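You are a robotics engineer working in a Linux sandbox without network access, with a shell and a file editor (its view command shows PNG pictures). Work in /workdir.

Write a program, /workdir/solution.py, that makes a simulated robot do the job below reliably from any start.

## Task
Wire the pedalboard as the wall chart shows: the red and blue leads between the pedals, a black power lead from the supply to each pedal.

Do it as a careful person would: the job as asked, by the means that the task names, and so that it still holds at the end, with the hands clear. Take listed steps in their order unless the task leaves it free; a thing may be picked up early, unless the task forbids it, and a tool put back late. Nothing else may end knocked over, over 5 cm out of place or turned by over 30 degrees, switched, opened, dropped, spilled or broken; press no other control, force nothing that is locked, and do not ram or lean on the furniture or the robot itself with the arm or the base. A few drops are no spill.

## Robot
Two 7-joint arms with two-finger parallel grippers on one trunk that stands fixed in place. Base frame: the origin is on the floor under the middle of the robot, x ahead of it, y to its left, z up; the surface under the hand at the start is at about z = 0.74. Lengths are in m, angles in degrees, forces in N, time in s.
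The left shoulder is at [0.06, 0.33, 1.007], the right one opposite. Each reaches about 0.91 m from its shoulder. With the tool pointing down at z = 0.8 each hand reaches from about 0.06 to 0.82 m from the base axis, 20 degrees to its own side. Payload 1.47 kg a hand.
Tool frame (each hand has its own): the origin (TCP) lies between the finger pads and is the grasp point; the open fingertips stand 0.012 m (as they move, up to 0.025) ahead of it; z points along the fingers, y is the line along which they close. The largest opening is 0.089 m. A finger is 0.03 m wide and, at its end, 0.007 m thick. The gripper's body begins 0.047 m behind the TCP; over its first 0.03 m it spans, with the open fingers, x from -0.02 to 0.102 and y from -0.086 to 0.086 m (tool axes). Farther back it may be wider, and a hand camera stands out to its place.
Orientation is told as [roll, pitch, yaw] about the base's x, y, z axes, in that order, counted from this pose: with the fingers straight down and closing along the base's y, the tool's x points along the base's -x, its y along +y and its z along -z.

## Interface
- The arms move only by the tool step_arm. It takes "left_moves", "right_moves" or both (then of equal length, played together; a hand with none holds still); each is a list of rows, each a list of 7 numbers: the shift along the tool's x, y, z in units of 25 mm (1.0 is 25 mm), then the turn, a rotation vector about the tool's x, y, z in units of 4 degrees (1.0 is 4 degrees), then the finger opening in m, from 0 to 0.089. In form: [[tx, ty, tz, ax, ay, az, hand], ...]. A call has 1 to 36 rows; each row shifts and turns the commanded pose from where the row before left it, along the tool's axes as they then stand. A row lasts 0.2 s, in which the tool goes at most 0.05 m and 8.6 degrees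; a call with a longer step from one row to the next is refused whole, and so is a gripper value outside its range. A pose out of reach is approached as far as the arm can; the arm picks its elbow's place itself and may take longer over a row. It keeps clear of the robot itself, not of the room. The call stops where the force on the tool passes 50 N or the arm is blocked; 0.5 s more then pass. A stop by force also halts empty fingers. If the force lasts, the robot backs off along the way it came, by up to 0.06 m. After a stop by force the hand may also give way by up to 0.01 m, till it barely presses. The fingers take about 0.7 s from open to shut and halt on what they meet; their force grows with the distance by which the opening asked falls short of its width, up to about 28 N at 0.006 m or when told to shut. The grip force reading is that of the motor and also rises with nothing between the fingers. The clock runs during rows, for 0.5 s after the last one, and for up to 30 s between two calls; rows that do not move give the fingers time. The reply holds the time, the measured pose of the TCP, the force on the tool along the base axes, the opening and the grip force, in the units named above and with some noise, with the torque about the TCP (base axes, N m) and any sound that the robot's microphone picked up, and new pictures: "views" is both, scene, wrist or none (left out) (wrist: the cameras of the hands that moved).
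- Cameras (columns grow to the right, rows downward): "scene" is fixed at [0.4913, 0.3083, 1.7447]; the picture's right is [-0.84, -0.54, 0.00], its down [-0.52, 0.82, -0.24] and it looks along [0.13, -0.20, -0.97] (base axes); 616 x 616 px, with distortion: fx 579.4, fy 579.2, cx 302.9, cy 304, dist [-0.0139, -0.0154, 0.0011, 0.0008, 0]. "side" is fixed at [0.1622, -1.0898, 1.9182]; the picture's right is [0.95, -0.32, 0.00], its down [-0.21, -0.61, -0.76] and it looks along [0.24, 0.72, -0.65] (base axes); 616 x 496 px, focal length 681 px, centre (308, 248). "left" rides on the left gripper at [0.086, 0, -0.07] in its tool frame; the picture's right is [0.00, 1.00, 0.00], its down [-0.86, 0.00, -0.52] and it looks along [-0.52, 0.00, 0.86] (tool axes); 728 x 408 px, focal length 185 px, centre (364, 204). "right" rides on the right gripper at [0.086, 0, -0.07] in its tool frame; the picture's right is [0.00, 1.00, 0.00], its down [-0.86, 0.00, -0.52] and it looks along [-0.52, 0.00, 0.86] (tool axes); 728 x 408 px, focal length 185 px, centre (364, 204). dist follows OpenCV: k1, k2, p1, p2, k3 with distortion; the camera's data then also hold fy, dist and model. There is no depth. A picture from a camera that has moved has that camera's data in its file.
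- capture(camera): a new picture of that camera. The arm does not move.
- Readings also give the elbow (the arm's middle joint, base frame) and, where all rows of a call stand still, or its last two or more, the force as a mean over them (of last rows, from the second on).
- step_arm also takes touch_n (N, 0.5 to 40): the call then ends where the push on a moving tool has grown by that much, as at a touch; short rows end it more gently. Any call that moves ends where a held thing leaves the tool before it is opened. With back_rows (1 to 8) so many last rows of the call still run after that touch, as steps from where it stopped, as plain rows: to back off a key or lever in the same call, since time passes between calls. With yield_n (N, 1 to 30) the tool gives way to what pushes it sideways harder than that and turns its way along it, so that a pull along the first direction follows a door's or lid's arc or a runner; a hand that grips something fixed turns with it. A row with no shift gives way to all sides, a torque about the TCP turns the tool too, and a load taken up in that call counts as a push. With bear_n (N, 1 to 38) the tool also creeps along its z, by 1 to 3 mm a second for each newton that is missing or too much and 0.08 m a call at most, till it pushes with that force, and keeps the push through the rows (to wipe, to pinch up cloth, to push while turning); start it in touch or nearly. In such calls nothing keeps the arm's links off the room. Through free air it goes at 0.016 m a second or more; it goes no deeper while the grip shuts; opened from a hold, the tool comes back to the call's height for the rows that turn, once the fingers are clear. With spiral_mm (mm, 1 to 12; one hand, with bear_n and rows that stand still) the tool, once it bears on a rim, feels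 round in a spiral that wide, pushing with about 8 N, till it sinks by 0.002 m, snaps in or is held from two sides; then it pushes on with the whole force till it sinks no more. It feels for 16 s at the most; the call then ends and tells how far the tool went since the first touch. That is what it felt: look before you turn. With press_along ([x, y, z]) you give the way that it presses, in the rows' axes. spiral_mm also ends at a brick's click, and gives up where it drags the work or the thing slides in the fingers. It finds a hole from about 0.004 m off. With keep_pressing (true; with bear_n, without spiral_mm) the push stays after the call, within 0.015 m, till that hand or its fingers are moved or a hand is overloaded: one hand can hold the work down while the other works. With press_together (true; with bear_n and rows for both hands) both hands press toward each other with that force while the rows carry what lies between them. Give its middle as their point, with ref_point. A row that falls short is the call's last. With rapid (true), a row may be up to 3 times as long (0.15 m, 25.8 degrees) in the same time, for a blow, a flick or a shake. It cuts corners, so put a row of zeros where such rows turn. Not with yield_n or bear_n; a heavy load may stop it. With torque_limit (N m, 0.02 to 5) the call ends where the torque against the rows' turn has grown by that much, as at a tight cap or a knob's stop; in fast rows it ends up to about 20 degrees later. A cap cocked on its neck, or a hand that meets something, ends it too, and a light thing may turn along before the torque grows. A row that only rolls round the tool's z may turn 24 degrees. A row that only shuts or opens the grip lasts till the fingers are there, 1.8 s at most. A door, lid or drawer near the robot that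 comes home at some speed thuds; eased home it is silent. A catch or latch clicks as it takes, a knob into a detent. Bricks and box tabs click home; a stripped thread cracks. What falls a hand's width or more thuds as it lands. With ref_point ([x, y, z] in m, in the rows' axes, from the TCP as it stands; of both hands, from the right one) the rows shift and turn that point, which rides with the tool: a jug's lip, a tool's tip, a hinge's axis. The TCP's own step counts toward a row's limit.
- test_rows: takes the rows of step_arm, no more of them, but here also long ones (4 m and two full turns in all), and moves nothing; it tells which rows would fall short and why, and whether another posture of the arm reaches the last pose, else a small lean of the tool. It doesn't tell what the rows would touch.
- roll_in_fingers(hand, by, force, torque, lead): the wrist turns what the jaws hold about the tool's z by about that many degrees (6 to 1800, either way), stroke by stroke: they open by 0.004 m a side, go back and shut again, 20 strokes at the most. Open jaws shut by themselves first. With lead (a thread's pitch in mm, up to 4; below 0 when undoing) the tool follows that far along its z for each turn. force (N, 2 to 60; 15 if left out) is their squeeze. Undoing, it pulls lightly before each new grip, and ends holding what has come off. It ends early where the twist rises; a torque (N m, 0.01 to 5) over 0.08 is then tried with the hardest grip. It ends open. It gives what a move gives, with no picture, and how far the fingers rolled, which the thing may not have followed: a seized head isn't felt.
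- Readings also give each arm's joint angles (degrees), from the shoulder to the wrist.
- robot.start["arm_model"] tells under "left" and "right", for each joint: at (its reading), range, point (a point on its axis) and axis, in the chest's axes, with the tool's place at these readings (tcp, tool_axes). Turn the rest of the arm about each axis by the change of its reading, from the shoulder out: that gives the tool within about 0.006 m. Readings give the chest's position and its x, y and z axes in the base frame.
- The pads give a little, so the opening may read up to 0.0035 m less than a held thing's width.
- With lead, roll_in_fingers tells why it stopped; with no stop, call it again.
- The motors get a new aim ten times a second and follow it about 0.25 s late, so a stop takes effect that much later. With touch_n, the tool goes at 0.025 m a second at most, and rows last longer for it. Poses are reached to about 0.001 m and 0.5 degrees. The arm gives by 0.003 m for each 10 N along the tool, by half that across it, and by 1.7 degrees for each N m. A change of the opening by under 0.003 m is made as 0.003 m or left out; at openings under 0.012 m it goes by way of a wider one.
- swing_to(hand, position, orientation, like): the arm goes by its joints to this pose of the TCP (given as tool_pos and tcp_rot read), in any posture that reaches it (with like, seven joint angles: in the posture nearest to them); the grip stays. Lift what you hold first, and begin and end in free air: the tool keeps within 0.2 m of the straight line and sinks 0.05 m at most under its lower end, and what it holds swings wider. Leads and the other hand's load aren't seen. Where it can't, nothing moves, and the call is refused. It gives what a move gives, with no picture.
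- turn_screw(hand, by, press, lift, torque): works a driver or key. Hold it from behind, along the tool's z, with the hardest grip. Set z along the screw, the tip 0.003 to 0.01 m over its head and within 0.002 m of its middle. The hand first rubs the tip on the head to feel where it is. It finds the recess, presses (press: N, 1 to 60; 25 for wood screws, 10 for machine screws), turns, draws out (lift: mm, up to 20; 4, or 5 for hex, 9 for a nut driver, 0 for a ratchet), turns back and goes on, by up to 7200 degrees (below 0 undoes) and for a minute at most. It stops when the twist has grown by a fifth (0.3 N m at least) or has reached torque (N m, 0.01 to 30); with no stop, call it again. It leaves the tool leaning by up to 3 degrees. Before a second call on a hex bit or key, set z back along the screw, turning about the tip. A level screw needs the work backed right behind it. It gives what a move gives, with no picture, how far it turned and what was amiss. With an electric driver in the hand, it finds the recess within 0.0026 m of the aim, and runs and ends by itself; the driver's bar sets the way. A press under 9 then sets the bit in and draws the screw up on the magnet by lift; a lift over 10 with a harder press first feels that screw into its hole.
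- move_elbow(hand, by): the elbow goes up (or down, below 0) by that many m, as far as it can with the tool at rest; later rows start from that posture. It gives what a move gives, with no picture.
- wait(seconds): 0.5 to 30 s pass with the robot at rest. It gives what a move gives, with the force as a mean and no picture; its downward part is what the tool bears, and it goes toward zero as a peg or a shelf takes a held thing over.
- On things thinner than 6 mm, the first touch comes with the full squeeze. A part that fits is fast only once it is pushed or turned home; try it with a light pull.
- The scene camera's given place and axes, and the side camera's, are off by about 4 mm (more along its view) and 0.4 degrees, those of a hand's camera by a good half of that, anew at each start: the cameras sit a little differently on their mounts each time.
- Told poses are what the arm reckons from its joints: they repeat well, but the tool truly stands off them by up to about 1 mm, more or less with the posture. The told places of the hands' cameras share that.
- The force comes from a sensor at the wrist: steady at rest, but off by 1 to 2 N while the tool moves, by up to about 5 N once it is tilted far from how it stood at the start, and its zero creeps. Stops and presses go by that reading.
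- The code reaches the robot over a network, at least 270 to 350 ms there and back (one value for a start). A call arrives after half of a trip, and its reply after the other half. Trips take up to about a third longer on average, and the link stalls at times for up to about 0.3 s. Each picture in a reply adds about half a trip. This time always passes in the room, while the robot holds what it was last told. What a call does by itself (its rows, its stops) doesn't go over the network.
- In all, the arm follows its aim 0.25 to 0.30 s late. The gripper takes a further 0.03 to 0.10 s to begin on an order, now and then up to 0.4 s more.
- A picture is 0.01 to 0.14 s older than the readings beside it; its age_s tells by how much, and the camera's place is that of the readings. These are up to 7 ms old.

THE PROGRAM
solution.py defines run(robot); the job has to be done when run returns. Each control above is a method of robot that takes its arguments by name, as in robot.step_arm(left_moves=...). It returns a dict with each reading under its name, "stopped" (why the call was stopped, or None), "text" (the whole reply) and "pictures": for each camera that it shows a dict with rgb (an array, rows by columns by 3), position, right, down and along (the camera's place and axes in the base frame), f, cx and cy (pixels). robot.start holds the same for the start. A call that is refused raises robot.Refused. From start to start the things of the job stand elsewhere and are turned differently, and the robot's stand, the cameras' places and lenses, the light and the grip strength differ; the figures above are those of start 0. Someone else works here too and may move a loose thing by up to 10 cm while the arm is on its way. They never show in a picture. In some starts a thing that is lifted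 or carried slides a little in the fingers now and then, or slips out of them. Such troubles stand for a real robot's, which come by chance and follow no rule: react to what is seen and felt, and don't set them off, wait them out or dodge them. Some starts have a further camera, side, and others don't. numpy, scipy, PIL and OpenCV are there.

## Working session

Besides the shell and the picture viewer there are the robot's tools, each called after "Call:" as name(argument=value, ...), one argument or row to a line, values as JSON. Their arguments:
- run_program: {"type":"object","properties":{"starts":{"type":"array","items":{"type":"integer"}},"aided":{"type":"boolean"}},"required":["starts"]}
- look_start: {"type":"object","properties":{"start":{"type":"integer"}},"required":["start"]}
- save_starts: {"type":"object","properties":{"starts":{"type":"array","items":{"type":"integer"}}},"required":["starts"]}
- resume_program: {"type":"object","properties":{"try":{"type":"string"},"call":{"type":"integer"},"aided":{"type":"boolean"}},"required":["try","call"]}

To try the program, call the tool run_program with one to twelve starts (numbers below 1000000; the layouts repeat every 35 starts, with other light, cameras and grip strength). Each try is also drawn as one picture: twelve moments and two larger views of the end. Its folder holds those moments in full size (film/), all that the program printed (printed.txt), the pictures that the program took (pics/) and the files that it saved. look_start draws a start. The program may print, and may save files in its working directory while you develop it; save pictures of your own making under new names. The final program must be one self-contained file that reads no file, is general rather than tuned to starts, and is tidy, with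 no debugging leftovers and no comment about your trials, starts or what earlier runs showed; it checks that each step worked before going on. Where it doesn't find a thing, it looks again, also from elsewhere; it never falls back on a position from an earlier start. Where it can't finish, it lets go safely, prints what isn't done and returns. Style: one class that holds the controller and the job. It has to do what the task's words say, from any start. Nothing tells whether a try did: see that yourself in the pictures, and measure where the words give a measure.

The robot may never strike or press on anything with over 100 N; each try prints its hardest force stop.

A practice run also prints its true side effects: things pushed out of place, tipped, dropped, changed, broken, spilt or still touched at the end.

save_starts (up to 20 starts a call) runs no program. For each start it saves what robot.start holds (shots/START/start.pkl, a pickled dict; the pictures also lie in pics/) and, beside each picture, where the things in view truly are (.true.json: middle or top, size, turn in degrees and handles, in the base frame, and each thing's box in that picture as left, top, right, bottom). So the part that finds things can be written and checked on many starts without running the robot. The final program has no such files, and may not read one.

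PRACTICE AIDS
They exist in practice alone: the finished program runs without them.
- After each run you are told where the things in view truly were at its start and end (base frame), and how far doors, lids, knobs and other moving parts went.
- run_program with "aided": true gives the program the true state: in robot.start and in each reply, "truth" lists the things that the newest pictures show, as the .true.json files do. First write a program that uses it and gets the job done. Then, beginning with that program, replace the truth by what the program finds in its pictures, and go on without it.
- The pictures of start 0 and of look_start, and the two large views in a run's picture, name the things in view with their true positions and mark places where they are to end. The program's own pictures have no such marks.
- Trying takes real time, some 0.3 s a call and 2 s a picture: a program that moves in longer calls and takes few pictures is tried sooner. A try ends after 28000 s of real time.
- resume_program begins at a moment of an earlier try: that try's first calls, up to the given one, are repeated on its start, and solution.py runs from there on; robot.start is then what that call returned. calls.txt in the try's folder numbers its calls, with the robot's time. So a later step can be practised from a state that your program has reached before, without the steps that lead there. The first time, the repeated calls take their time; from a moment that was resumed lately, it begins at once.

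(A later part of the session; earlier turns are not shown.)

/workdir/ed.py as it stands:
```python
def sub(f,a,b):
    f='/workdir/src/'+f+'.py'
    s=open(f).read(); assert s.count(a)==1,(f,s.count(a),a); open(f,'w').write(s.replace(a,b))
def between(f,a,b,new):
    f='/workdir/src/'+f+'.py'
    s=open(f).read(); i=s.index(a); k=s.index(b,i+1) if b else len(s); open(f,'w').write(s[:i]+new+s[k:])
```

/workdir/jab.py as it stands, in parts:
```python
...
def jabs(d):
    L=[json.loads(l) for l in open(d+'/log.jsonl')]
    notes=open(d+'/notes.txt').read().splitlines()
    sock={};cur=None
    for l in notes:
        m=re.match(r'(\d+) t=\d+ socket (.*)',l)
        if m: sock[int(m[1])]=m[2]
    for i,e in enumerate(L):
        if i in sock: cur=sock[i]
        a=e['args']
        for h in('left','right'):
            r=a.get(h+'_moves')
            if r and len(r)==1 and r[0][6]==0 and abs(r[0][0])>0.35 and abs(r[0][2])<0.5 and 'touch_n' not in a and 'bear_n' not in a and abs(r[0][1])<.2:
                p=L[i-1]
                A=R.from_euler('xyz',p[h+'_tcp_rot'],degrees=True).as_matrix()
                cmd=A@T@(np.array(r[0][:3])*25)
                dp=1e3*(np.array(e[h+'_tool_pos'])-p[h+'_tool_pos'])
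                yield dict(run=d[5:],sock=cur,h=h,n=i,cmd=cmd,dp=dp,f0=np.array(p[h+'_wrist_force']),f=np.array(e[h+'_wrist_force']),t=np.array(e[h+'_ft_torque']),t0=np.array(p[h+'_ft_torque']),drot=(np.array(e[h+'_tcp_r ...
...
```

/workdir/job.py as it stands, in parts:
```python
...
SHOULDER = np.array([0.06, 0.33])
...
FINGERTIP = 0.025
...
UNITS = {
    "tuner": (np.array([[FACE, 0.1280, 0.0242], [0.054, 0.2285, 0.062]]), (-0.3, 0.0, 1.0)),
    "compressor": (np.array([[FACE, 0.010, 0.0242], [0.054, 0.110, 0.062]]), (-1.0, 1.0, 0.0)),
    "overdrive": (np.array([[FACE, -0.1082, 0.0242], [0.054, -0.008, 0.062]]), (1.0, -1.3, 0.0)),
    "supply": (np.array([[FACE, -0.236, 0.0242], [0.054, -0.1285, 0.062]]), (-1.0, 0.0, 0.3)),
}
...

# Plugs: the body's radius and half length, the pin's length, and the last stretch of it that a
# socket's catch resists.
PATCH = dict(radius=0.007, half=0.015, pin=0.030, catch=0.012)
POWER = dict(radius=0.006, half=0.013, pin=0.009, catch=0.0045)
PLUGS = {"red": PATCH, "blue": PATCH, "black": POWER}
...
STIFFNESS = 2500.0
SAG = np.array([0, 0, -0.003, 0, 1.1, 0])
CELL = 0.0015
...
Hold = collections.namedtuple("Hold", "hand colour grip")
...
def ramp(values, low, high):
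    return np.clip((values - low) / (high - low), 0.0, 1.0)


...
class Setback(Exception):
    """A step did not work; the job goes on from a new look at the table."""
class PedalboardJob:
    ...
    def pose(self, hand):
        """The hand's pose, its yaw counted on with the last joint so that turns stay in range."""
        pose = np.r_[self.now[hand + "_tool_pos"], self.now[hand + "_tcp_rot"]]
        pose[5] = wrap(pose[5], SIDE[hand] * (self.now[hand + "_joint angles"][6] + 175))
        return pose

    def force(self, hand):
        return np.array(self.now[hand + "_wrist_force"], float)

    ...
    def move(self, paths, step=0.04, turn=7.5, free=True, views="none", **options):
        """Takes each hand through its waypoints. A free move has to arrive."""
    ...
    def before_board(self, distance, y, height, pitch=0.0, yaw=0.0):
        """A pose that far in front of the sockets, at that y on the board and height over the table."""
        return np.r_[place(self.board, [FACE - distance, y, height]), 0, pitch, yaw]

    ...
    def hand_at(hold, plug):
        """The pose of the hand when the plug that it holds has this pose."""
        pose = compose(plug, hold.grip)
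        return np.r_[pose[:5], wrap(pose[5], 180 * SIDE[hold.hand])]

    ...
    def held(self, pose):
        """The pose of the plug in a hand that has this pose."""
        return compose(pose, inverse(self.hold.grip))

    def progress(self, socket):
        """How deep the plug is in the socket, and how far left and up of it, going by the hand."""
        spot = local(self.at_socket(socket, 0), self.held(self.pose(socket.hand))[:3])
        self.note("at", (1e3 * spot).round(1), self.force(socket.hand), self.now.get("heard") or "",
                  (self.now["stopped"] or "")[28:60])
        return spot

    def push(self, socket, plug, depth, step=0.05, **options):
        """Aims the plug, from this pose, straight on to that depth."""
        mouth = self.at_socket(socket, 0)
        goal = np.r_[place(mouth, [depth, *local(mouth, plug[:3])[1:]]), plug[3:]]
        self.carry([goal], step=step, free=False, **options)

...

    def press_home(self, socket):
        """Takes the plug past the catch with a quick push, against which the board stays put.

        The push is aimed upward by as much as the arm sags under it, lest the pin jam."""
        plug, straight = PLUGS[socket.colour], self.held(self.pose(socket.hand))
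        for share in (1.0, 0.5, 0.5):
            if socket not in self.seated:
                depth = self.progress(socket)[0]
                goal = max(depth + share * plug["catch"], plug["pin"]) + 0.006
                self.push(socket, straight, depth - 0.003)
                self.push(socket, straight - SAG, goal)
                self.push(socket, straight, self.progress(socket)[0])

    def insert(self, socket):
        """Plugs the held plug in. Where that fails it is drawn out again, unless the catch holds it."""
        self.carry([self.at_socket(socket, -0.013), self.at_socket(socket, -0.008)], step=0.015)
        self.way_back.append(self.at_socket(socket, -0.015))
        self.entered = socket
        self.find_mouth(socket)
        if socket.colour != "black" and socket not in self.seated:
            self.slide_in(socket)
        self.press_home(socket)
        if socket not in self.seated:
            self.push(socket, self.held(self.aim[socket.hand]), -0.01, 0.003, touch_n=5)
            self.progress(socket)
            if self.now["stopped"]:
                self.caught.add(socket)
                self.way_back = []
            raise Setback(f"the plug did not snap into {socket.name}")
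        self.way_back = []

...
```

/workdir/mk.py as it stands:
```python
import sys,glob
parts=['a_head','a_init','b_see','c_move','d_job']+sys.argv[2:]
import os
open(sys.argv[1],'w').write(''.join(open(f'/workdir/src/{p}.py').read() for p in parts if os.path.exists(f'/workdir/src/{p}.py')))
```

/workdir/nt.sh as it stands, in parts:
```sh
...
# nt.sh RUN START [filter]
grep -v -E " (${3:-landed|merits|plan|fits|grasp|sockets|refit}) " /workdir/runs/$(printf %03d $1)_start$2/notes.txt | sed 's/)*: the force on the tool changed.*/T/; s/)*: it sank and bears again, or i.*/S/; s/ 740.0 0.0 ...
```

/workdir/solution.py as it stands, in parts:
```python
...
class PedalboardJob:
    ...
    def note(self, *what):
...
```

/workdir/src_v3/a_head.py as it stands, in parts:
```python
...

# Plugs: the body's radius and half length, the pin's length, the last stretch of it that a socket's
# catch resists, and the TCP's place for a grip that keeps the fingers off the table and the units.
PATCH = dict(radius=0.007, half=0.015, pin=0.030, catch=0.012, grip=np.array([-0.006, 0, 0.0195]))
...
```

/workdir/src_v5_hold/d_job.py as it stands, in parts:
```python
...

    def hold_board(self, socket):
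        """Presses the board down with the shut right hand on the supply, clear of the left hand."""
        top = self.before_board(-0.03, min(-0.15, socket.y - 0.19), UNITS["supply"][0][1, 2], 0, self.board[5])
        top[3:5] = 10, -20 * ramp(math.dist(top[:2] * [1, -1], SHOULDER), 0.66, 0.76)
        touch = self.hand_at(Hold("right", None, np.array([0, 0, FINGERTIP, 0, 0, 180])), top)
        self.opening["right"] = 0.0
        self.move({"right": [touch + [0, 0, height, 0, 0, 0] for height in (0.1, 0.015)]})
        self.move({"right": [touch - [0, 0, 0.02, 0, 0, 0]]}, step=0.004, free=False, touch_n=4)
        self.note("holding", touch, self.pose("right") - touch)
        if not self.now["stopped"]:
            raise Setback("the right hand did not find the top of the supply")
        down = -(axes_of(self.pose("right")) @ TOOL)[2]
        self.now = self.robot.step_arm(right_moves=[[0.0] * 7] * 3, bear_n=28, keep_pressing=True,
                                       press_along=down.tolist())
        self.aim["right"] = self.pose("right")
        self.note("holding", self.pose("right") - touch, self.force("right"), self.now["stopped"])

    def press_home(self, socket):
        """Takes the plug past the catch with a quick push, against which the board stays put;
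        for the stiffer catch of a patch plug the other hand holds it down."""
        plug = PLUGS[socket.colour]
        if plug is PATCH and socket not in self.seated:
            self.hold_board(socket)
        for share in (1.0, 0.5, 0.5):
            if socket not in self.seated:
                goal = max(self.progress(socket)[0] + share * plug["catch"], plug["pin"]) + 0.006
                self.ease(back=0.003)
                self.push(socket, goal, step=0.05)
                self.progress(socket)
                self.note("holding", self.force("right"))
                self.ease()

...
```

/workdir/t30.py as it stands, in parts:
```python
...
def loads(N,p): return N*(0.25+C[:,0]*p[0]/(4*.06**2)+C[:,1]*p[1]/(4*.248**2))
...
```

View /workdir/view/a.png

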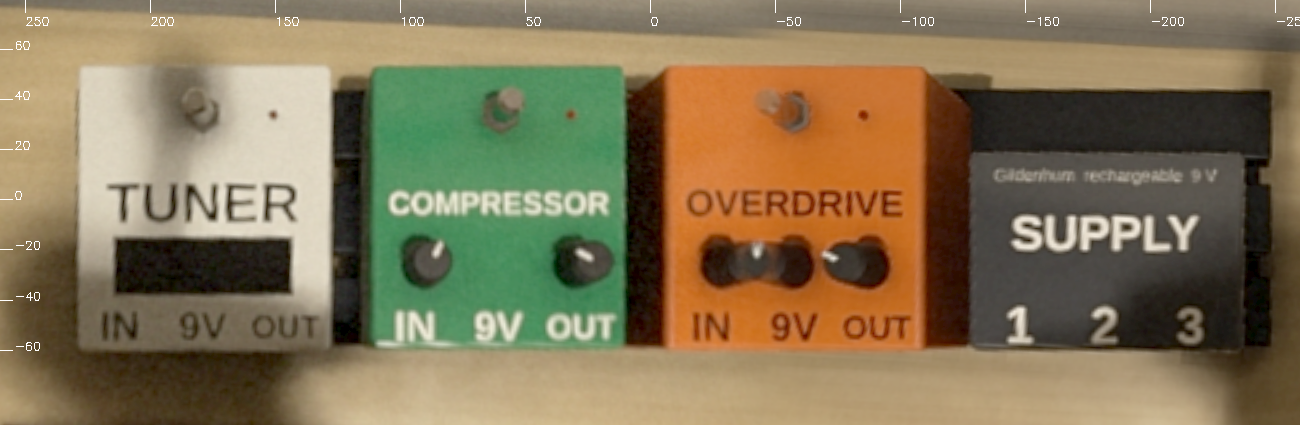

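```bash
cd /workdir && python - <<'E'
from ed import *
f='d_job'
between(f,"    def press_home(self, socket):","    def insert(self, socket):",'''    def hold_board(self, socket):
        """Presses the board down, and a little toward the robot, with the shut right hand on the supply."""
        top = self.before_board(-0.038, min(-0.15, socket.y - 0.19), UNITS["supply"][0][1, 2], 0, self.board[5])
        top[3:5] = 10, -20 * ramp(math.dist(top[:2] * [1, -1], SHOULDER), 0.66, 0.76)
        touch = self.hand_at(Hold("right", None, np.array([0, 0, FINGERTIP, 0, 0, 180])), top)
        self.opening["right"] = 0.0
        self.move({"right": [touch + [0, 0, height, 0, 0, 0] for height in (0.1, 0.015)]})
        self.move({"right": [touch - [0, 0, 0.01, 0, 0, 0]]}, step=0.004, free=False, touch_n=4)
        if not self.now["stopped"]:
            raise Setback("the right hand did not find the top of the supply")
        self.move({"right": [self.pose("right") - [0.0065, 0.002, 0.012, 0, 0, 0]]}, step=0.005, free=False)
        self.note("holding", self.pose("right") - touch, self.force("right"), self.now["stopped"])

    def press_home(self, socket):
        """Takes the plug past the catch with a short, quick push.

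        A patch plug's catch is stiffer than the board's footing, so the board is held for it; and
        its long pin would jam as the arm sags under the push, so the push is aimed upward."""
        plug, straight = PLUGS[socket.colour], self.held(self.pose(socket.hand))
        if plug is PATCH and socket not in self.seated:
            self.hold_board(socket)
        for share in plug["pushes"]:
            if socket not in self.seated:
                depth = self.progress(socket)[0]
                goal = max(depth + share * plug["catch"], plug["pin"]) + 0.006
                self.push(socket, straight, depth - 0.003)
                self.push(socket, straight - (SAG if plug is PATCH else 0), goal)
                self.note("holding", self.force("right"))
                self.push(socket, straight, self.progress(socket)[0])

''')
sub('a_head',"SAG = np.array([0, 0, -0.003, 0, 1.1, 0])","SAG = np.array([0, 0, -0.0024, 0, 1.0, 0])")
sub('a_head',"[0.054, -0.1285, 0.062]","[0.019, -0.1285, 0.062]")
sub('a_head','''# Plugs: the body's radius and half length, the pin's length, and the last stretch of it that a
# socket's catch resists.''','''# Plugs: the body's radius and half length, the pin's length, the last stretch of it that a
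# socket's catch resists, and the share of that stretch which each push in turn goes for.''')
sub('a_head',"catch=0.012)","catch=0.012, pushes=(1.0, 0.5, 0.5))")
sub('a_head',"catch=0.0045)","catch=0.0045, pushes=(1.0, 0.5))")
E
python mk.py job.py && python mk.py solution.py dev1 && python -c "import job" && echo ok; ls *.py; head -30 t7.py
```

```text
ok
ba0.py
base.py
coarse.py
ed.py
ev.py
gr.py
jab.py
job.py
kin.py
lg.py
mer.py
mk.py
ov.py
plugs.py
sc.py
solution.py
sv.py
t1.py
t10.py
t11.py
t12.py
t13.py
t14.py
t15.py
t16.py
t17.py
t18.py
t19.py
t2.py
t20.py
t21.py
t22.py
t23.py
t24.py
t25.py
t26.py
t27.py
t28.py
t29.py
t3.py
t30.py
t31.py
t4.py
t5.py
t6.py
t7.py
t8.py
t9.py
tools.py
tr.py
vis.py
from tools import *; from job import *; import time, types
np.set_printoptions(linewidth=200,suppress=True,precision=2)
def J(): return PedalboardJob(types.SimpleNamespace(start=load(0)))
def V(j,run,s,names,w): 
    out=[]
    for n in names: out+=j.views_of({'pictures':{n[4:]:rp(run,s,n)},n[4:]+'_grip_width':w})
    return out
if __name__=='__main__':
  for s in (35,37,38,42,45,52,53,57,61,64,66,67):
    j=J(); A=V(j,8,s,('001_left','001_right'),0.089)
    T=json.load(open(f'runs/008_start{s}/log.json'))[0]['truth']; o=''
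    v=A[1]; P=np.array([t['centre'] for t in T if t['name']=='power lead'])
    tab=np.median(np.stack([sample(v['rgb'][...,k],j.project(v,grid(np.linspace(.4,.5,9),np.linspace(-.1,.3,20),[.74]))) for k in range(3)],1),0)
    o+=str(tab)
    for nm in ('red patch plug','blue patch plug','power plug'):
        P=np.array([t['centre'] for t in T if t['name']==nm]); P=P[np.argsort(P[:,1])]
        c=P[0]+(0.01 if 'patch' in nm else 0)*unit(P[-1]-P[0])
        o+=' '+str(np.array([sample(v['rgb'][...,k],j.project(v,c[None]))[0] for k in range(3)])/tab)
    print(s,o)
```

Call:
run_program(
  starts=[184,131,187],
  aided=true,
)

```text
start 184: the program ran to its end; ended at 687 s after 281 calls; force stops 0; side effects: none; picture: runs/027_start184/film.png
truly, at the start (base frame, m): red patch lead middle [0.608, 0.29, 0.744]; red patch plug middle [0.607, 0.398, 0.747], turned -2.0 degrees; red patch plug middle [0.608, 0.182, 0.747], turned -5.0 degrees; blue patch lead middle [0.589, 0.032, 0.744]; blue patch plug middle [0.572, 0.139, 0.747], turned 6.0 degrees; blue patch plug middle [0.605, -0.075, 0.747], turned 3.0 degrees; power lead middle [0.53, 0.137, 0.742]; power plug middle [0.524, 0.393, 0.746], turned 1.0 degrees; power plug middle [0.533, -0.119, 0.746], turned -179.0 degrees; power lead middle [0.482, 0.126, 0.742]; power plug middle [0.475, 0.381, 0.746], turned 1.0 degrees; power plug middle [0.487, -0.13, 0.746], turned -179.0 degrees; power lead middle [0.442, 0.044, 0.742]; power plug middle [0.413, 0.298, 0.746], turned 6.0 degrees; power plug middle [0.467, -0.211, 0.746], turned -174.0 degrees; polishing cloth middle [0.598, -0.315, 0.752], its own corners [[0.548, -0.215, 0.742], [0.492, -0.389, 0.741], [0.696, -0.408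, 0.741], [0.689, -0.222, 0.741]], 44% lying open
truly, at the end (base frame, m): red patch lead middle [0.603, 0.219, 0.777]; red patch plug middle [0.671, 0.201, 0.782], turned 93.0 degrees; red patch plug middle [0.667, 0.253, 0.782], turned -89.0 degrees; blue patch lead middle [0.61, 0.1, 0.777]; blue patch plug middle [0.675, 0.135, 0.782], turned 84.0 degrees; blue patch plug middle [0.678, 0.083, 0.782], turned -87.0 degrees; power lead middle [0.59, 0.083, 0.757]; power plug middle [0.657, 0.285, 0.782], turned -85.0 degrees; power plug middle [0.681, -0.108, 0.782], turned -89.0 degrees; power lead middle [0.551, 0.035, 0.757]; power plug middle [0.664, 0.168, 0.782], turned -83.0 degrees; power plug middle [0.679, -0.074, 0.782], turned -103.0 degrees; power lead middle [0.544, -0.014, 0.758]; power plug middle [0.671, 0.05, 0.781], turned -77.0 degrees; power plug middle [0.677, -0.04, 0.782], turned -87.0 degrees; polishing cloth middle [0.598, -0.315, 0.752], its own corners [[0.548, -0.215, 0.742], [0.492, -0.389, 0.741], [0.696, -0.408, 0.741], [0.689, -0.222, 0.741]], 44% lying open
Setback: the plug did not snap into supply 2
All ten plugs are home.
time 686.7

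start 131: the program ran to its end; ended at 879 s after 353 calls; force stops 0; side effects: none; picture: runs/027_start131/film.png
truly, at the start (base frame, m): red patch lead middle [0.617, 0.298, 0.744]; red patch plug middle [0.628, 0.405, 0.747], turned -8.0 degrees; red patch plug middle [0.607, 0.19, 0.747], turned -11.0 degrees; blue patch lead middle [0.629, -0.064, 0.744]; blue patch plug middle [0.628, 0.044, 0.747], turned -2.0 degrees; blue patch plug middle [0.63, -0.172, 0.747], turned -5.0 degrees; power lead middle [0.58, 0.08, 0.742]; power plug middle [0.567, 0.336, 0.746], turned 2.0 degrees; power plug middle [0.59, -0.175, 0.746], turned -178.0 degrees; power lead middle [0.536, 0.18, 0.742]; power plug middle [0.509, 0.434, 0.746], turned 6.0 degrees; power plug middle [0.561, -0.074, 0.746], turned -174.0 degrees; power lead middle [0.479, 0.056, 0.742]; power plug middle [0.472, 0.311, 0.746], turned 1.0 degrees; power plug middle [0.484, -0.2, 0.746], turned -179.0 degrees; pedalboard middle [0.759, 0.17, 0.778], turned -81.0 degrees
truly, at the end (base frame, m): red patch lead middle [0.63, 0.259, 0.777]; red patch plug middle [0.699, 0.252, 0.782], turned 102.0 degrees; red patch plug middle [0.689, 0.303, 0.782], turned 114.0 degrees; blue patch lead middle [0.656, 0.144, 0.777]; blue patch plug middle [0.714, 0.188, 0.782], turned 73.0 degrees; blue patch plug middle [0.725, 0.137, 0.782], turned -79.0 degrees; power lead middle [0.636, 0.124, 0.756]; power plug middle [0.674, 0.333, 0.782], turned -77.0 degrees; power plug middle [0.756, -0.051, 0.781], turned -82.0 degrees; power lead middle [0.606, 0.072, 0.757]; power plug middle [0.699, 0.218, 0.782], turned -77.0 degrees; power plug middle [0.75, -0.018, 0.781], turned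 -83.0 degrees; power lead middle [0.606, 0.026, 0.758]; power plug middle [0.724, 0.103, 0.782], turned -77.0 degrees; power plug middle [0.743, 0.015, 0.782], turned -80.0 degrees; polishing cloth middle [0.648, -0.315, 0.752], its own corners [[0.598, -0.215, 0.742], [0.542, -0.389, 0.741], [0.746, -0.408, 0.741], [0.739, -0.222, 0.741]], 44% lying open
Setback: the plug did not snap into supply 1
Setback: the plug did not snap into supply 1
Setback: the plug did not snap into supply 1
All ten plugs are home.
time 878.5

start 187: the program ran to its end; ended at 738 s after 310 calls; force stops 0; side effects: none; picture: runs/027_start187/film.png
truly, at the start (base frame, m): red patch lead middle [0.57, 0.275, 0.744]; red patch plug middle [0.57, 0.383, 0.747], turned -2.0 degrees; red patch plug middle [0.57, 0.167, 0.747], turned -5.0 degrees; blue patch lead middle [0.616, -0.076, 0.744]; blue patch plug middle [0.593, 0.029, 0.747], turned 16.0 degrees; blue patch plug middle [0.64, -0.182, 0.747], turned 10.0 degrees; power lead middle [0.524, 0.185, 0.742]; power plug middle [0.524, 0.441, 0.746], turned 0.0 degrees; power plug middle [0.521, -0.071, 0.746], turned 180.0 degrees; power lead middle [0.593, 0.072, 0.742]; power plug middle [0.625, 0.325, 0.746], turned -7.0 degrees; power plug middle [0.56, -0.182, 0.746], turned 173.0 degrees; power lead middle [0.464, 0.102, 0.742]; power plug middle [0.418, 0.354, 0.746], turned 10.0 degrees; power plug middle [0.508, -0.15, 0.746], turned -170.0 degrees; polishing cloth middle [0.597, -0.315, 0.752], its own corners [[0.548, -0.215, 0.742], [0.492, -0.39, 0.741], [0.696, -0.408, 0.741], [0.689, -0.222, 0.741]], 44% lying open
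truly, at the end (base frame, m): red patch lead middle [0.623, 0.247, 0.777]; red patch plug middle [0.691, 0.228, 0.782], turned 91.0 degrees; red patch plug middle [0.689, 0.281, 0.782], turned -92.0 degrees; blue patch lead middle [0.628, 0.129, 0.777]; blue patch plug middle [0.693, 0.163, 0.782], turned -66.0 degrees; blue patch plug middle [0.695, 0.11, 0.782], turned -88.0 degrees; power lead middle [0.567, 0.067, 0.758]; power plug middle [0.684, 0.195, 0.782], turned -90.0 degrees; power plug middle [0.694, -0.046, 0.782], turned -88.0 degrees; power lead middle [0.608, 0.113, 0.757]; power plug middle [0.679, 0.313, 0.782], turned 89.0 degrees; power plug middle [0.695, -0.08, 0.782], turned 97.0 degrees; power lead middle [0.56, 0.02, 0.759]; power plug middle [0.689, 0.078, 0.782], turned -90.0 degrees; power plug middle [0.692, -0.012, 0.782], turned 75.0 degrees; polishing cloth middle [0.597, -0.315, 0.752], its own corners [[0.548, -0.215, 0.742], [0.492, -0.39, 0.741], [0.696, -0.408, 0.741], [0.689, -0.222, 0.741]], 44% lying open
Setback: the plug did not snap into tuner OUT
Setback: the plug did not snap into tuner 9V
All ten plugs are home.
time 737.5
```

```bash
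cd /workdir && cat > ins.sh <<'E'
#!/bin/bash
# ins.sh RUN START : compact insertion log
grep -E " (socket|at|holding|SETBACK|sockets) " /workdir/runs/$(printf %03d $1)_start$2/notes.txt | python -c "
import sys,re
line=''
for l in sys.stdin:
    w=l.split(None,3); k=w[2]; r=w[3].strip()
    if k=='sockets': b=re.match(r'\[(\S+) (\S+) \S+ \S+ \S+ (\S+)\]',r); board='%.0f/%s'%(float(b[1]),b[3])
    elif k=='socket': print(line); line='%s %s B%s:'%(w[0],r,board)
    elif k=='at':
        v=[float(x) for x in re.findall(r'-?\d+\.\d*',r.split(')')[0])[:6]]
        s=' %.0f,%.0f,%.0f(%.0f,%.0f)%s'%(v[0],v[1],v[2],v[3],v[5],'!' if 'snap' in r else 'T' if 'force on' in r else 'S' if 'sank' in r else '')
        line+=s.replace('-0,','0,').replace('-0(','0(').replace('-0)','0)')
    elif k=='holding':
        v=[float(x) for x in re.findall(r'-?\d+\.\d*',r)][-3:]; line+=' H(%.0f,%.0f)'%(v[0],v[2]) if abs(v[2])>8 else ''
    else: line+=' X:'+r[:40]
print(line,'end',board)"
E
chmod +x ins.sh; for s in 184 131 187; do ./ins.sh 27 $s; done
```

```text
9 tuner OUT B732/2.3: 3,0,0(0,0)T 19,1,0(-1,0)S 19,1,0(-1,0)S 20,1,0(2,-1)T H(5,11) 19,1,0(0,0) H(4,11) 29,1,-2(-14,1) 29,1,-2(5,-3) H(4,11) 33,1,-1(-15,1)!
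38 compressor IN B732/2.8: 4,0,-1(0,0)T 14,0,0(-1,0)S 14,0,0(-1,0)S 14,1,0(0,-1)T H(6,10) 14,1,0(0,0) H(3,12) 31,1,-2(-9,-1) 31,1,-2(3,-4) H(4,11) 35,1,-2(-19,6)!
67 compressor OUT B735/1.8: 11,1,0(2,-1)T 11,1,0(2,-1)T 17,0,0(2,0)T H(6,11) 17,1,0(1,0) H(4,11) 29,1,0(-17,3)!
92 overdrive IN B735/1.8: 2,1,0(0,-1)T 18,1,0(0,0)S 18,1,0(0,0)S 18,1,0(2,-1)T H(6,11) 18,1,0(1,0) H(4,12) 30,1,0(-12,1)!
118 supply 3 B734/2.1: -1,1,-1(0,1)T 4,1,-1(-1,0)S 4,1,-1(-1,0)S 10,1,-1(-13,4)!
143 tuner 9V B735/2.4: -1,1,0(-2,0)T 4,1,1(-9,1) 4,1,1(-9,1) 9,1,0(-14,4)!
163 supply 2 B736/2.2: 2,1,0(1,-1)T 4,1,1(-7,2) 4,1,1(-7,2) 7,5,1(-14,4) 6,3,2(0,0) 9,5,1(-10,2) -11,3,3(0,0) X:the plug did not snap into supply 2
192 supply 2 B743/3.0: 1,0,0(-1,1)T 4,0,0(-1,0)S 4,0,0(-1,0)S 9,0,0(-15,6)!
217 compressor 9V B742/3.6: -1,1,1(0,0)T 4,2,0(-1,0)S 4,2,0(-1,0)S 9,2,-1(-19,6)!
236 supply 1 B743/3.5: -1,0,0(0,0)T 4,0,0(-1,0)S 4,0,0(-1,0)S 8,0,0(-16,5)!
259 overdrive 9V B744/3.1: -3,1,1(-3,1)T 3,2,-2(-5,-1) 3,2,-2(-5,-1) 9,1,-2(-15,3)! end 744/3.7

9 tuner OUT B757/9.1: 13,1,0(2,-1)T 13,1,0(2,-1)T 19,1,0(1,-2)T H(5,10) 19,1,0(0,-1) H(4,10) 30,1,0(-13,1)!
34 compressor IN B757/8.9: 13,0,0(4,-2)T 13,0,0(4,-2)T 13,0,0(2,-1)T H(6,10) 13,0,0(0,-1) H(3,10) 30,0,-1(-10,-2)
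59 compressor OUT B760/8.5: 8,0,0(-2,1)T 8,0,0(-2,1)T 16,0,0(1,-1)T H(6,10) 16,0,0(0,0) H(4,11) 28,0,0(-17,3)!
84 overdrive IN B758/8.9: 12,0,0(2,-1)T 12,0,0(2,-1)T 17,0,0(1,-1)T H(6,10) 17,0,0(0,0) H(4,11) 29,0,0(-14,2)!
109 supply 3 B758/8.7: -1,0,0(0,1)T 6,-1,2(-2,-2)S 6,-1,2(-2,-2)S 12,-1,2(-13,7)!
132 tuner 9V B760/9.5: -3,0,0(-2,0)T 2,-1,0(-2,0)S 2,-1,0(-2,0)S 10,0,0(-15,4)!
151 supply 2 B764/8.5: 1,-1,0(-1,0)T 9,-2,2(-2,-3)S 9,-2,2(-2,-3)S 13,-2,1(-14,7)!
176 compressor 9V B766/9.0: 2,0,0(1,0)T 4,1,0(-3,-7) 4,1,0(-3,-7) 14,1,-1(-10,-3)!
195 supply 1 B768/8.6: 1,1,0(-2,0)T 5,2,4(-2,-1)S 5,2,4(-2,-1)S 8,1,2(-14,5) 8,1,2(3,-2) 10,1,2(-12,0) 9,1,4(-6,1)T X:the plug did not snap into supply 1
221 supply 1 B774/8.9:
233 supply 1 B772/9.0: 0,1,0(-1,0)T 5,2,7(-3,-3) 5,2,7(-3,-3) 12,4,12(-12,4) 11,3,11(-5,1) 14,4,11(-16,7) -8,4,10(0,0) X:the plug did not snap into supply 1
268 supply 1 B779/10.1: -3,1,-2(-1,0)T 8,-1,1(-1,-4)S 8,-1,1(-1,-4)S H(-15,9) 13,-1,0(-15,9) 13,-1,0(2,1) 13,-1,0(-10,5) -16,-2,-2(0,0) X:the plug did not snap into supply 1
302 supply 1 B783/11.9: -2,-1,0(-1,0)T 8,0,-3(0,-1)!
332 overdrive 9V B785/12.4: -1,0,0(-2,0)T 3,0,-1(-5,-5) 3,0,-1(-5,-5) 8,0,-1(-24,2)! end 785/12.6

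9 tuner OUT B734/5.2: 4,0,0(0,-1)T 18,0,1(-1,0)S 18,0,1(-1,0)S 19,0,0(1,-1)T H(6,10) 19,0,0(0,-1) H(4,10) 29,0,-1(-15,1) 29,0,-1(3,-3) H(2,11) 34,0,-1(-15,2) 34,0,-1(2,-2) H(2,10) 38,0,-1(-17,2) 38,0,-1(-4,0)T X:the plug did not snap into tuner OUT
42 tuner OUT B739/3.9: H(5,10) 18,0,0(0,-1) H(4,10) 28,1,-1(-17,3)!
61 compressor IN B744/2.9: 14,0,0(4,-3)T 14,0,0(4,-3)T 15,0,0(2,-2)T H(6,10) 15,0,0(0,0) H(5,9) 31,0,-1(-11,-1)!
86 compressor OUT B745/2.4: 12,0,0(3,-1)T 12,0,0(3,-1)T 18,0,0(1,-1)T H(6,10) 18,0,0(0,0) H(4,11) 29,0,0(-15,2)!
111 overdrive IN B744/2.8: 13,0,0(2,-1)T 13,0,0(2,-1)T 18,0,0(1,-1)T H(6,11) 18,0,0(0,0) H(4,11) 31,0,-1(-10,0)!
136 supply 3 B744/2.8: 0,1,0(-1,0)T 4,1,0(-1,-1)S 4,1,0(-1,-1)S 10,1,0(-13,6)!
158 tuner 9V B746/3.2:
171 tuner 9V B745/3.1:
183 tuner 9V B745/3.1: -1,0,-1(2,-1)T 2,0,-1(-5,-5) 2,0,-1(-5,-5) 11,0,-1(-16,5) 12,0,-1(-3,-3) 16,0,-1(-13,0) 15,0,-1(-7,0)T X:the plug did not snap into tuner 9V
207 tuner 9V B754/1.3: 4,0,0(-1,-2) 11,0,0(-13,2)!
222 supply 2 B753/1.2: 0,1,0(-1,1)T 5,1,1(-2,-3)S 5,1,1(-2,-3)S 10,0,0(-12,5)!
247 compressor 9V B756/1.4: -2,0,0(-1,-1)T 3,0,1(-3,0)S 3,0,1(-3,0)S 8,0,0(-19,4)!
266 supply 1 B757/1.1: -1,1,0(-1,0)T 6,1,2(-3,-4)S 6,1,2(-3,-4)S 10,0,0(-11,6)!
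288 overdrive 9V B758/1.6: 1,0,-1(0,-1)T 3,0,-1(-3,-5) 3,0,-1(-3,-5) 13,-1,-1(-10,-5)! end 763/2.7
```

```bash
cd /workdir && python - <<'E'
import json
L=[json.loads(l) for l in open('runs/027_start187/log.jsonl')]
for n in range(21,38):
    e=L[n]; print(n,list(e['args'])[:3],(e['stopped'] or '')[-95:],'|R',e['right_tool_pos'],e['right_wrist_force'])
E
```

```text
21 ['left_moves', 'views']  |R [0.6203, -0.3798, 0.9802] [0.0, 0.0, 0.4]
22 ['left_moves', 'views', 'touch_n']  much as was asked; the commanded pose now lies on the row's line, as far along as the tool got |R [0.6203, -0.3798, 0.9802] [0.1, -0.2, 0.2]
23 ['right_moves', 'views']  |R [0.7191, -0.0158, 0.8413] [0.1, -0.2, 0.2]
24 ['right_moves', 'views', 'touch_n']  much as was asked; the commanded pose now lies on the row's line, as far along as the tool got |R [0.7193, -0.0166, 0.8298] [-0.4, -0.6, 1.2]
25 ['right_moves', 'views']  |R [0.7173, -0.0169, 0.8298] [5.5, 1.8, 9.7]
26 ['left_moves', 'views']  |R [0.7171, -0.0169, 0.8298] [5.4, 1.5, 9.8]
27 ['left_moves', 'views']  |R [0.7161, -0.0173, 0.8295] [3.7, 0.7, 9.9]
28 ['left_moves', 'views']  |R [0.7162, -0.0173, 0.8294] [2.4, -0.4, 11.1]
29 ['left_moves', 'views']  |R [0.7159, -0.0174, 0.8294] [0.0, -1.6, 12.8]
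30 ['left_moves', 'views']  |R [0.7157, -0.0174, 0.8294] [2.1, -0.3, 11.1]
31 ['left_moves', 'views']  |R [0.7158, -0.0174, 0.8294] [1.4, -0.6, 11.4]
32 ['left_moves', 'views']  |R [0.7158, -0.0174, 0.8294] [1.1, -0.6, 11.7]
33 ['left_moves', 'views']  |R [0.7156, -0.0174, 0.8294] [2.5, 0.1, 10.4]
34 ['left_moves', 'views']  |R [0.7157, -0.0174, 0.8294] [1.1, -0.6, 11.6]
35 ['left_moves', 'views', 'touch_n']  much as was asked; the commanded pose now lies on the row's line, as far along as the tool got |R [0.7153, -0.0173, 0.8297] [0.1, -0.6, 1.0]
36 ['left_moves']  |R [0.7155, -0.0173, 0.8297] [0.1, -0.4, 1.0]
37 ['left_moves', 'views']  |R [0.7156, -0.0175, 0.8297] [0.6, -0.5, 0.8]
```

```bash
cd /workdir && python - <<'E'
from jab import *
np.set_printoptions(precision=2,suppress=True)
rows=[]
for d in sorted(glob.glob('runs/02[4-7]*')):
    last=-9
    for j in jabs(d):
        if re.search('IN|OUT',j['sock']) and j['cmd'][0]>0:
            first=j['n']-last>4; last=j['n']
            if first and not(d.endswith('025_start189') and j['n']>140):
                rows.append((j['snap'],'%s %s %-7s cmd%2.0f F(%3.0f %2.0f %2.0f) ty%5.2f tz%5.2f | before Fy%2.0f ty%5.2f tz%5.2f'%(d[5:8],d[-3:],j['sock'][:4]+j['sock'][-3:],j['cmd'][0],*j['f'],j['t'][1]+0.0195*j['f'][0],j['t'][2],j['f0'][1],j['t0'][1]+0.0195*j['f0'][0],j['t0'][2])))
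for s in (False,True):
    print('snap',s); print('\n'.join([r[1] for r in rows if r[0]==s][:24]))
E
```

```text
Traceback (most recent call last):
  File "<stdin>", line 6, in <module>
  File "/workdir/jab.py", line 18, in jabs
    A=R.from_euler('xyz',p[h+'_tcp_rot'],degrees=True).as_matrix()
                         ~^^^^^^^^^^^^^^
KeyError: 'right_tcp_rot'
```

```bash
cd /workdir && sed -i "s/p=L\[i-1\]$/p=L[i-1] if h+'_tcp_rot' in L[i-1] else L[i-2]/" jab.py && python - <<'E'
from jab import *
np.set_printoptions(precision=2,suppress=True)
rows=[]
for d in sorted(glob.glob('runs/02[4-7]*')):
    last=-9
    for j in jabs(d):
        if re.search('IN|OUT',j['sock']) and j['cmd'][0]>0 and j['h']=='left':
            first=j['n']-last>4; last=j['n']
            if first and not(d.endswith('025_start189') and j['n']>140):
                rows.append((j['snap'],'%s %s %-7s cmd%2.0f F(%3.0f %2.0f %2.0f) ty%5.2f tz%5.2f | before Fy%2.0f ty%5.2f tz%5.2f'%(d[5:8],d[-3:],j['sock'][:4]+j['sock'][-3:],j['cmd'][0],*j['f'],j['t'][1]+0.0195*j['f'][0],j['t'][2],j['f0'][1],j['t0'][1]+0.0195*j['f0'][0],j['t0'][2])))
for s in (False,True):
    print('snap',s); print('\n'.join([r[1] for r in rows if r[0]==s][-20:]))
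E
```

```text
snap False
024 187 compOUT cmd21 F(-25  2  5) ty-0.09 tz 0.01 | before Fy 0 ty 0.07 tz-0.08
024 189 compOUT cmd23 F(-16  2  3) ty 0.24 tz 0.17 | before Fy 0 ty 0.05 tz-0.04
025 131 compOUT cmd22 F(-29  1  9) ty-0.03 tz-0.01 | before Fy 1 ty 0.00 tz-0.01
025 184 tuneOUT cmd21 F(-19 -0  6) ty-0.02 tz-0.06 | before Fy 0 ty 0.07 tz 0.00
025 184 tuneOUT cmd31 F(-16 -1  3) ty 0.10 tz-0.12 | before Fy-1 ty 0.15 tz-0.02
025 184 comp IN cmd25 F(-21  1  7) ty 0.02 tz-0.04 | before Fy-1 ty 0.17 tz 0.00
025 187 comp IN cmd21 F(  0 -0  1) ty 0.13 tz-0.13 | before Fy 0 ty 0.10 tz 0.00
025 189 tuneOUT cmd21 F(-18 -0  6) ty 0.17 tz 0.03 | before Fy 0 ty 0.13 tz 0.00
025 189 tuneOUT cmd23 F(-15 -1  2) ty 0.07 tz-0.12 | before Fy 1 ty 0.12 tz-0.05
025 189 comp IN cmd29 F(-22  2  5) ty 0.01 tz-0.01 | before Fy 1 ty 0.12 tz 0.03
025 189 over IN cmd23 F(-10  2  1) ty-0.09 tz 0.08 | before Fy-0 ty 0.07 tz-0.01
026 184 tuneOUT cmd21 F(-17  1  1) ty 0.18 tz 0.01 | before Fy 1 ty 0.10 tz 0.05
026 184 tuneOUT cmd21 F(-10  2 -4) ty 0.04 tz-0.03 | before Fy 2 ty 0.09 tz 0.12
026 184 comp IN cmd26 F( -6  4 -5) ty 0.11 tz-0.09 | before Fy 1 ty 0.10 tz 0.07
026 184 comp IN cmd21 F(-10  2 -5) ty 0.20 tz 0.04 | before Fy 0 ty 0.13 tz 0.07
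026 184 over IN cmd27 F(-14  2 -2) ty 0.21 tz 0.23 | before Fy 0 ty 0.13 tz 0.08
027 131 comp IN cmd25 F(-10 -0 -2) ty 0.03 tz 0.04 | before Fy 0 ty 0.06 tz-0.01
027 184 tuneOUT cmd21 F(-14 -1  1) ty 0.05 tz 0.00 | before Fy-0 ty 0.06 tz 0.01
027 184 comp IN cmd25 F( -9 -1 -1) ty 0.04 tz 0.03 | before Fy-0 ty-0.01 tz 0.00
027 187 tuneOUT cmd21 F(-15 -0  1) ty 0.13 tz-0.15 | before Fy-0 ty 0.04 tz-0.04
snap True
025 189 compOUT cmd22 F(-16  2  6) ty-0.22 tz 0.09 | before Fy 1 ty 0.12 tz 0.01
026 184 compOUT cmd21 F(-16 -0  3) ty 0.14 tz-0.02 | before Fy-2 ty 0.10 tz-0.07
026 184 over IN cmd21 F(-15  1 -2) ty-0.06 tz 0.12 | before Fy-1 ty 0.12 tz 0.02
026 187 tuneOUT cmd21 F(-12 -1 -0) ty-0.01 tz 0.00 | before Fy 0 ty 0.14 tz 0.01
026 187 comp IN cmd21 F(-10  0 -1) ty 0.06 tz 0.04 | before Fy 0 ty 0.12 tz 0.01
026 187 compOUT cmd20 F(-13  1  2) ty 0.00 tz 0.04 | before Fy 0 ty 0.06 tz-0.01
026 187 over IN cmd27 F(-14  1 -1) ty 0.07 tz 0.00 | before Fy-0 ty 0.08 tz-0.02
026 189 tuneOUT cmd21 F(-11  0  0) ty 0.01 tz 0.04 | before Fy 1 ty 0.08 tz 0.02
026 189 comp IN cmd21 F(-13  2  0) ty-0.02 tz 0.08 | before Fy 1 ty 0.06 tz 0.03
026 189 compOUT cmd21 F(-12  0 -1) ty 0.09 tz 0.03 | before Fy-0 ty 0.09 tz-0.04
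026 189 over IN cmd21 F(-12  3 -0) ty 0.05 tz 0.19 | before Fy 1 ty 0.12 tz 0.05
027 131 tuneOUT cmd20 F(-13 -1  1) ty-0.07 tz 0.00 | before Fy 0 ty 0.01 tz-0.03
027 131 compOUT cmd23 F(-17  0  3) ty-0.18 tz 0.06 | before Fy 1 ty-0.05 tz 0.03
027 131 over IN cmd22 F(-14  0  2) ty-0.08 tz 0.06 | before Fy-0 ty-0.06 tz-0.02
027 184 compOUT cmd22 F(-17  1  3) ty-0.06 tz 0.05 | before Fy-1 ty 0.10 tz-0.02
027 184 over IN cmd21 F(-12  1  1) ty-0.02 tz 0.11 | before Fy-1 ty 0.06 tz-0.01
027 187 tuneOUT cmd21 F(-17 -0  3) ty-0.03 tz-0.09 | before Fy 1 ty 0.20 tz-0.01
027 187 comp IN cmd23 F(-11 -0 -1) ty-0.03 tz 0.01 | before Fy 0 ty-0.03 tz 0.01
027 187 compOUT cmd21 F(-15  0  2) ty-0.11 tz 0.02 | before Fy-0 ty 0.01 tz-0.04
027 187 over IN cmd21 F(-10  1 -0) ty-0.04 tz 0.07 | before Fy-0 ty 0.06 tz 0.00
```

```bash
cd /workdir && python - <<'E'
import json,glob,re,collections
import numpy as np
C=collections.Counter()
for d in sorted(glob.glob('runs/02[2-7]*')):
    L=[json.loads(l) for l in open(d+'/log.jsonl')]
    for e in L:
        if 'spiral_mm' in e['args']:
            h='left' if 'left_moves' in e['args'] else 'right'
            s=e['stopped'] or [l for l in e['text'].splitlines() if not re.match(r'(left|right|chest|time|stops|heard|truth)',l)][:1]
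            s=str(s); key=re.sub(r'-?\d+\.?\d*','#',s); C[key]+=1
            n=e['n']; snap=any('snap' in (x.get('heard') or '') for x in L[n:n+5])
            if 'sank and bears' not in s or not snap and L[n]['%s_grip_width'%h]<0.013: print(d[5:8],d[-3:],n,h[0],'w%.1f'%(1e3*e[h+'_grip_width']),'dt%.0f'%(e['time_s']-L[n-1]['time_s']),re.findall(r'-?\d+\.\d+',s),np.round(1e3*(np.array(e[h+'_tool_pos'])-L[n-1][h+'_tool_pos']),1),e[h+'_wrist_force'],'OK' if snap else 'FAIL', 'S' if 'sank and' in s else '')
for k,v in C.items(): print(v,k)
E
```

```text
022 121 189 l w11.9 dt18 ['-0.0043', '0.0036', '-0.0066'] [-1.7  3.6 -7.1] [-7.7, -2.5, 2.5] FAIL 
022 121 244 l w11.9 dt18 ['0.0034', '0.0017', '-0.0002'] [ 5.8  1.6 -0.7] [-9.3, -0.9, -0.1] OK 
022 131 137 r w11.9 dt18 ['0.0029', '0.0023', '0.0008'] [4.6 2.7 0.8] [-1.8, 1.7, -6.4] OK 
022 152 190 l w12.0 dt8 [] [ 1.1  0.1 -0.8] [-0.8, -0.2, 0.3] FAIL S
022 167 157 r w11.7 dt18 ['0.0033', '-0.0001', '-0.0013'] [ 3.2  0.3 -1.1] [-5.6, -2.4, -3.2] OK 
022 167 176 l w11.7 dt18 ['0.0018', '0.0012', '0.0003'] [2.8 1.1 0.4] [-2.8, 3.8, -7.0] OK 
023 178 117 l w11.5 dt17 ['0.0021', '0.0008', '0.0021'] [2.7 0.7 2.3] [-8.6, -1.4, -1.6] OK 
023 178 153 l w12.1 dt17 ['0.0039', '0.0004', '0.001'] [5.6 0.4 1. ] [-6.7, 3.0, -0.4] OK 
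023 179 157 l w11.7 dt18 ['0.0033', '0.0007', '-0.0001'] [5.7 0.2 0. ] [-8.5, -0.3, 0.0] OK 
023 180 103 r w11.5 dt18 ['0.0043', '0.0003', '0.001'] [5.4 0.1 1.3] [-4.6, 0.4, -1.0] OK 
023 181 118 l w11.6 dt18 ['0.0029', '0.001', '-0.0004'] [ 3.9  1.1 -0.1] [-8.8, 0.1, -0.8] OK 
023 181 192 l w11.6 dt18 ['0.0032', '0.0013', '-0.0013'] [ 5.8  0.4 -1.2] [-8.6, 0.5, 0.3] OK 
023 184 110 r w12.0 dt18 ['0.0023', '0.0011', '-0.0005'] [ 2.3  1.4 -0.3] [-3.1, 5.0, -8.4] OK 
023 184 181 l w11.5 dt18 ['0.0049', '0.0026', '-0.0009'] [ 5.4  2.5 -0.8] [-6.4, -1.8, -2.7] OK 
023 184 218 l w12.0 dt18 ['0.0044', '0.0025', '0.0012'] [4.9 2.2 1.5] [-9.4, 0.6, -7.0] OK 
023 186 234 l w11.6 dt17 ['0.0029', '0.0003', '-0.0008'] [ 2.8  0.3 -0.5] [-1.9, 4.0, -7.6] OK 
023 187 142 l w0.0 dt13 [] [ 8.  -2.1  4.5] [-0.3, -0.2, 0.2] FAIL 
023 187 159 l w11.5 dt18 ['0.0041', '0.002', '0.0006'] [6.2 1.9 0.6] [-5.3, -0.6, -5.7] OK 
023 187 196 l w11.5 dt18 ['0.0034', '0.0017', '-0.0019'] [ 5.3  1.7 -2.3] [-5.5, -1.4, -2.1] OK 
023 187 251 r w12.1 dt17 ['0.0038', '0.0004', '0.0004'] [4.7 0.4 0.7] [-8.2, -0.4, -2.6] FAIL 
023 187 272 l w11.5 dt17 ['0.0035', '0.002', '-0.0004'] [ 4.9  2.3 -0.2] [-10.3, -0.1, -4.3] OK 
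024 187 248 l w13.6 dt18 ['0.0022', '0.0061', '0.0008'] [2.4 6.8 1.4] [-8.4, 0.2, -2.5] FAIL 
025 131 151 l w11.9 dt18 ['0.0042', '0.0022', '-0.0001'] [6.2 2.7 0.2] [-9.9, -1.0, -1.7] OK 
025 131 176 r w11.9 dt18 ['0.0062', '-0.0051', '-0.0011'] [ 6.5 -4.8 -1.3] [-4.8, -0.5, 0.2] OK 
025 131 196 l w11.9 dt18 ['0.0031', '0.0019', '-0.0007'] [ 4.5  2.  -0.8] [-6.5, -1.1, -0.1] OK 
025 131 218 r w11.6 dt18 ['0.0039', '-0.0007', '0.0015'] [ 4.4 -0.8  1.5] [0.9, 1.0, -5.2] FAIL 
025 184 279 l w11.5 dt18 ['0.0035', '-0.0005', '-0.002'] [ 5.6  0.4 -1.9] [-6.2, -1.8, 1.5] OK 
026 187 227 l w12.1 dt17 ['0.0034', '0.0027', '-0.0009'] [ 4.6  2.8 -0.6] [-1.7, -9.0, -7.3] OK 
026 189 109 r w11.6 dt17 ['0.007', '0.0004', '0.0018'] [7.8 0.7 1.6] [-2.4, -3.7, -11.8] FAIL 
026 189 150 l w11.6 dt18 ['0.004', '0.0017', '0.0004'] [6.  1.7 0.5] [-8.4, -2.5, -3.0] FAIL 
026 189 244 r w11.6 dt18 ['0.002', '0.0007', '0.0003'] [2.9 0.8 0.4] [-7.0, 4.5, -6.2] OK 
027 131 187 l w11.9 dt18 ['0.0022', '0.002', '-0.0004'] [2.4 2.1 0. ] [-3.0, -2.5, -6.7] OK 
027 131 209 r w11.9 dt12 [] [ 4.7 -0.1  4.2] [-1.8, 0.1, -1.1] FAIL S
027 131 253 r w11.9 dt18 ['0.0039', '0.0008', '0.0082'] [5.6 1.2 8.2] [-3.2, 0.1, -3.3] FAIL 
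027 131 288 r w11.6 dt12 [] [13.7 -0.3  2.4] [-1.2, 0.5, -4.2] FAIL S
027 131 343 l w11.6 dt18 ['0.0029', '0.0018', '-0.001'] [ 3.6  1.9 -0.9] [-5.3, -3.8, -5.0] OK 
027 184 154 l w11.5 dt18 ['0.0043', '0.0019', '0.0005'] [5.3 1.9 0.7] [-9.1, 3.8, 1.0] OK 
027 184 177 r w11.5 dt18 ['0.0022', '0.0009', '0.0006'] [2.6 0.9 0.7] [-6.9, -6.2, 2.1] FAIL 
027 184 270 l w11.5 dt18 ['0.0052', '0.0025', '-0.0024'] [ 5.9  2.4 -2.5] [-4.6, -1.8, -1.4] OK 
027 187 194 l w11.5 dt17 ['0.0029', '0.0007', '-0.0001'] [2.8 0.9 0.3] [-4.9, 6.3, -5.2] FAIL 
027 187 299 l w11.5 dt17 ['0.0025', '0.0011', '-0.0003'] [ 2.8  1.  -0.2] [-3.1, -0.7, -5.4] OK 
73 stopped in row # (left hand): it sank and bears again, or is held from two sides; the commanded pose is now the measured one
58 stopped in row # (right hand): it sank and bears again, or is held from two sides; the commanded pose is now the measured one
26 ['the left tool went since the first touch: [#, #, #]']
11 ['the right tool went since the first touch: [#, #, #]']
1 stopped in row # (left hand): the held thing left the tool; the commanded pose is now the measured one
```

```bash
cd /workdir && cat > bias.py <<'E'
import glob,re,collections,sys,numpy as np
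np.set_printoptions(precision=1,suppress=True)
D=collections.defaultdict(list)
for d in sorted(glob.glob('runs/'+sys.argv[1]+'*')):
    cur=None
    for l in open(d+'/notes.txt'):
        w=l.split(None,3)
        if w[2]=='socket': cur=w[3].strip(); seq=[]
        if w[2]=='at':
            v=[float(x) for x in re.findall(r'-?\d+\.\d*',w[3].split(')')[0])[:6]]; t=float(w[1][2:])
            if not seq or seq[-1][0]!=v: seq.append((v,t))
            if 'sank' in l and len(seq)==2 and (not D[cur] or D[cur][-1][:3]!=seq[0][0][:3]): D[cur].append(seq[0][0][:3]+v[:3]+[t-seq[0][1]])
for k,v in D.items():
    v=np.array(v); print('%-15s'%k,len(v),'touch',np.median(v[:,:3],0),'sunk',np.median(v[:,3:6],0),'sd',v[:,3:6].std(0),'move',np.median(v[:,4:6]-v[:,1:3],0),'t',np.median(v[:,6]))
E
python bias.py "02[2-7]"
```

```text
tuner OUT       7 touch [ 3.  -0.1 -0.5] sunk [16.7 -0.1  0.4] sd [3.1 0.6 0.5] move [-0.3  0.9] t 5.0
compressor IN   7 touch [ 2.7 -0.1 -0.7] sunk [16.8 -0.4 -1.1] sd [4.2 0.4 0.8] move [-0.1  0. ] t 5.0
compressor OUT  10 touch [ 2.2  0.5 -0.2] sunk [16.1  0.7  0.4] sd [1.2 0.7 0.5] move [0.3 0.5] t 5.0
overdrive IN    9 touch [ 1.3 -0.1  0. ] sunk [16.6  0.4 -0.2] sd [3.3 0.9 1.9] move [ 0.1 -0.6] t 5.0
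supply 3        20 touch [-0.8  0.8 -0.2] sunk [5.8 1.  0.9] sd [1.8 1.1 0.9] move [0. 1.] t 11.0
tuner 9V        14 touch [-1.7 -0.1  0.2] sunk [2.8 0.1 0.1] sd [1.  0.6 0.7] move [0.2 0.2] t 9.0
supply 2        18 touch [-0.2  0.5  0. ] sunk [4.9 0.3 0.8] sd [2.3 0.9 0.8] move [-0.1  0.9] t 10.5
compressor 9V   15 touch [-1.5  0.5 -0.1] sunk [3.2 0.7 0.5] sd [0.9 0.9 0.5] move [0.2 0.4] t 9.0
supply 1        20 touch [-0.7  0.5 -0.2] sunk [4.5 0.1 0.6] sd [2.  0.8 1.3] move [0.1 0.5] t 10.0
overdrive 9V    11 touch [-1.6  0.   0.2] sunk [2.5 0.  0.5] sd [1.  1.2 0.7] move [0.  0.4] t 10.0
```

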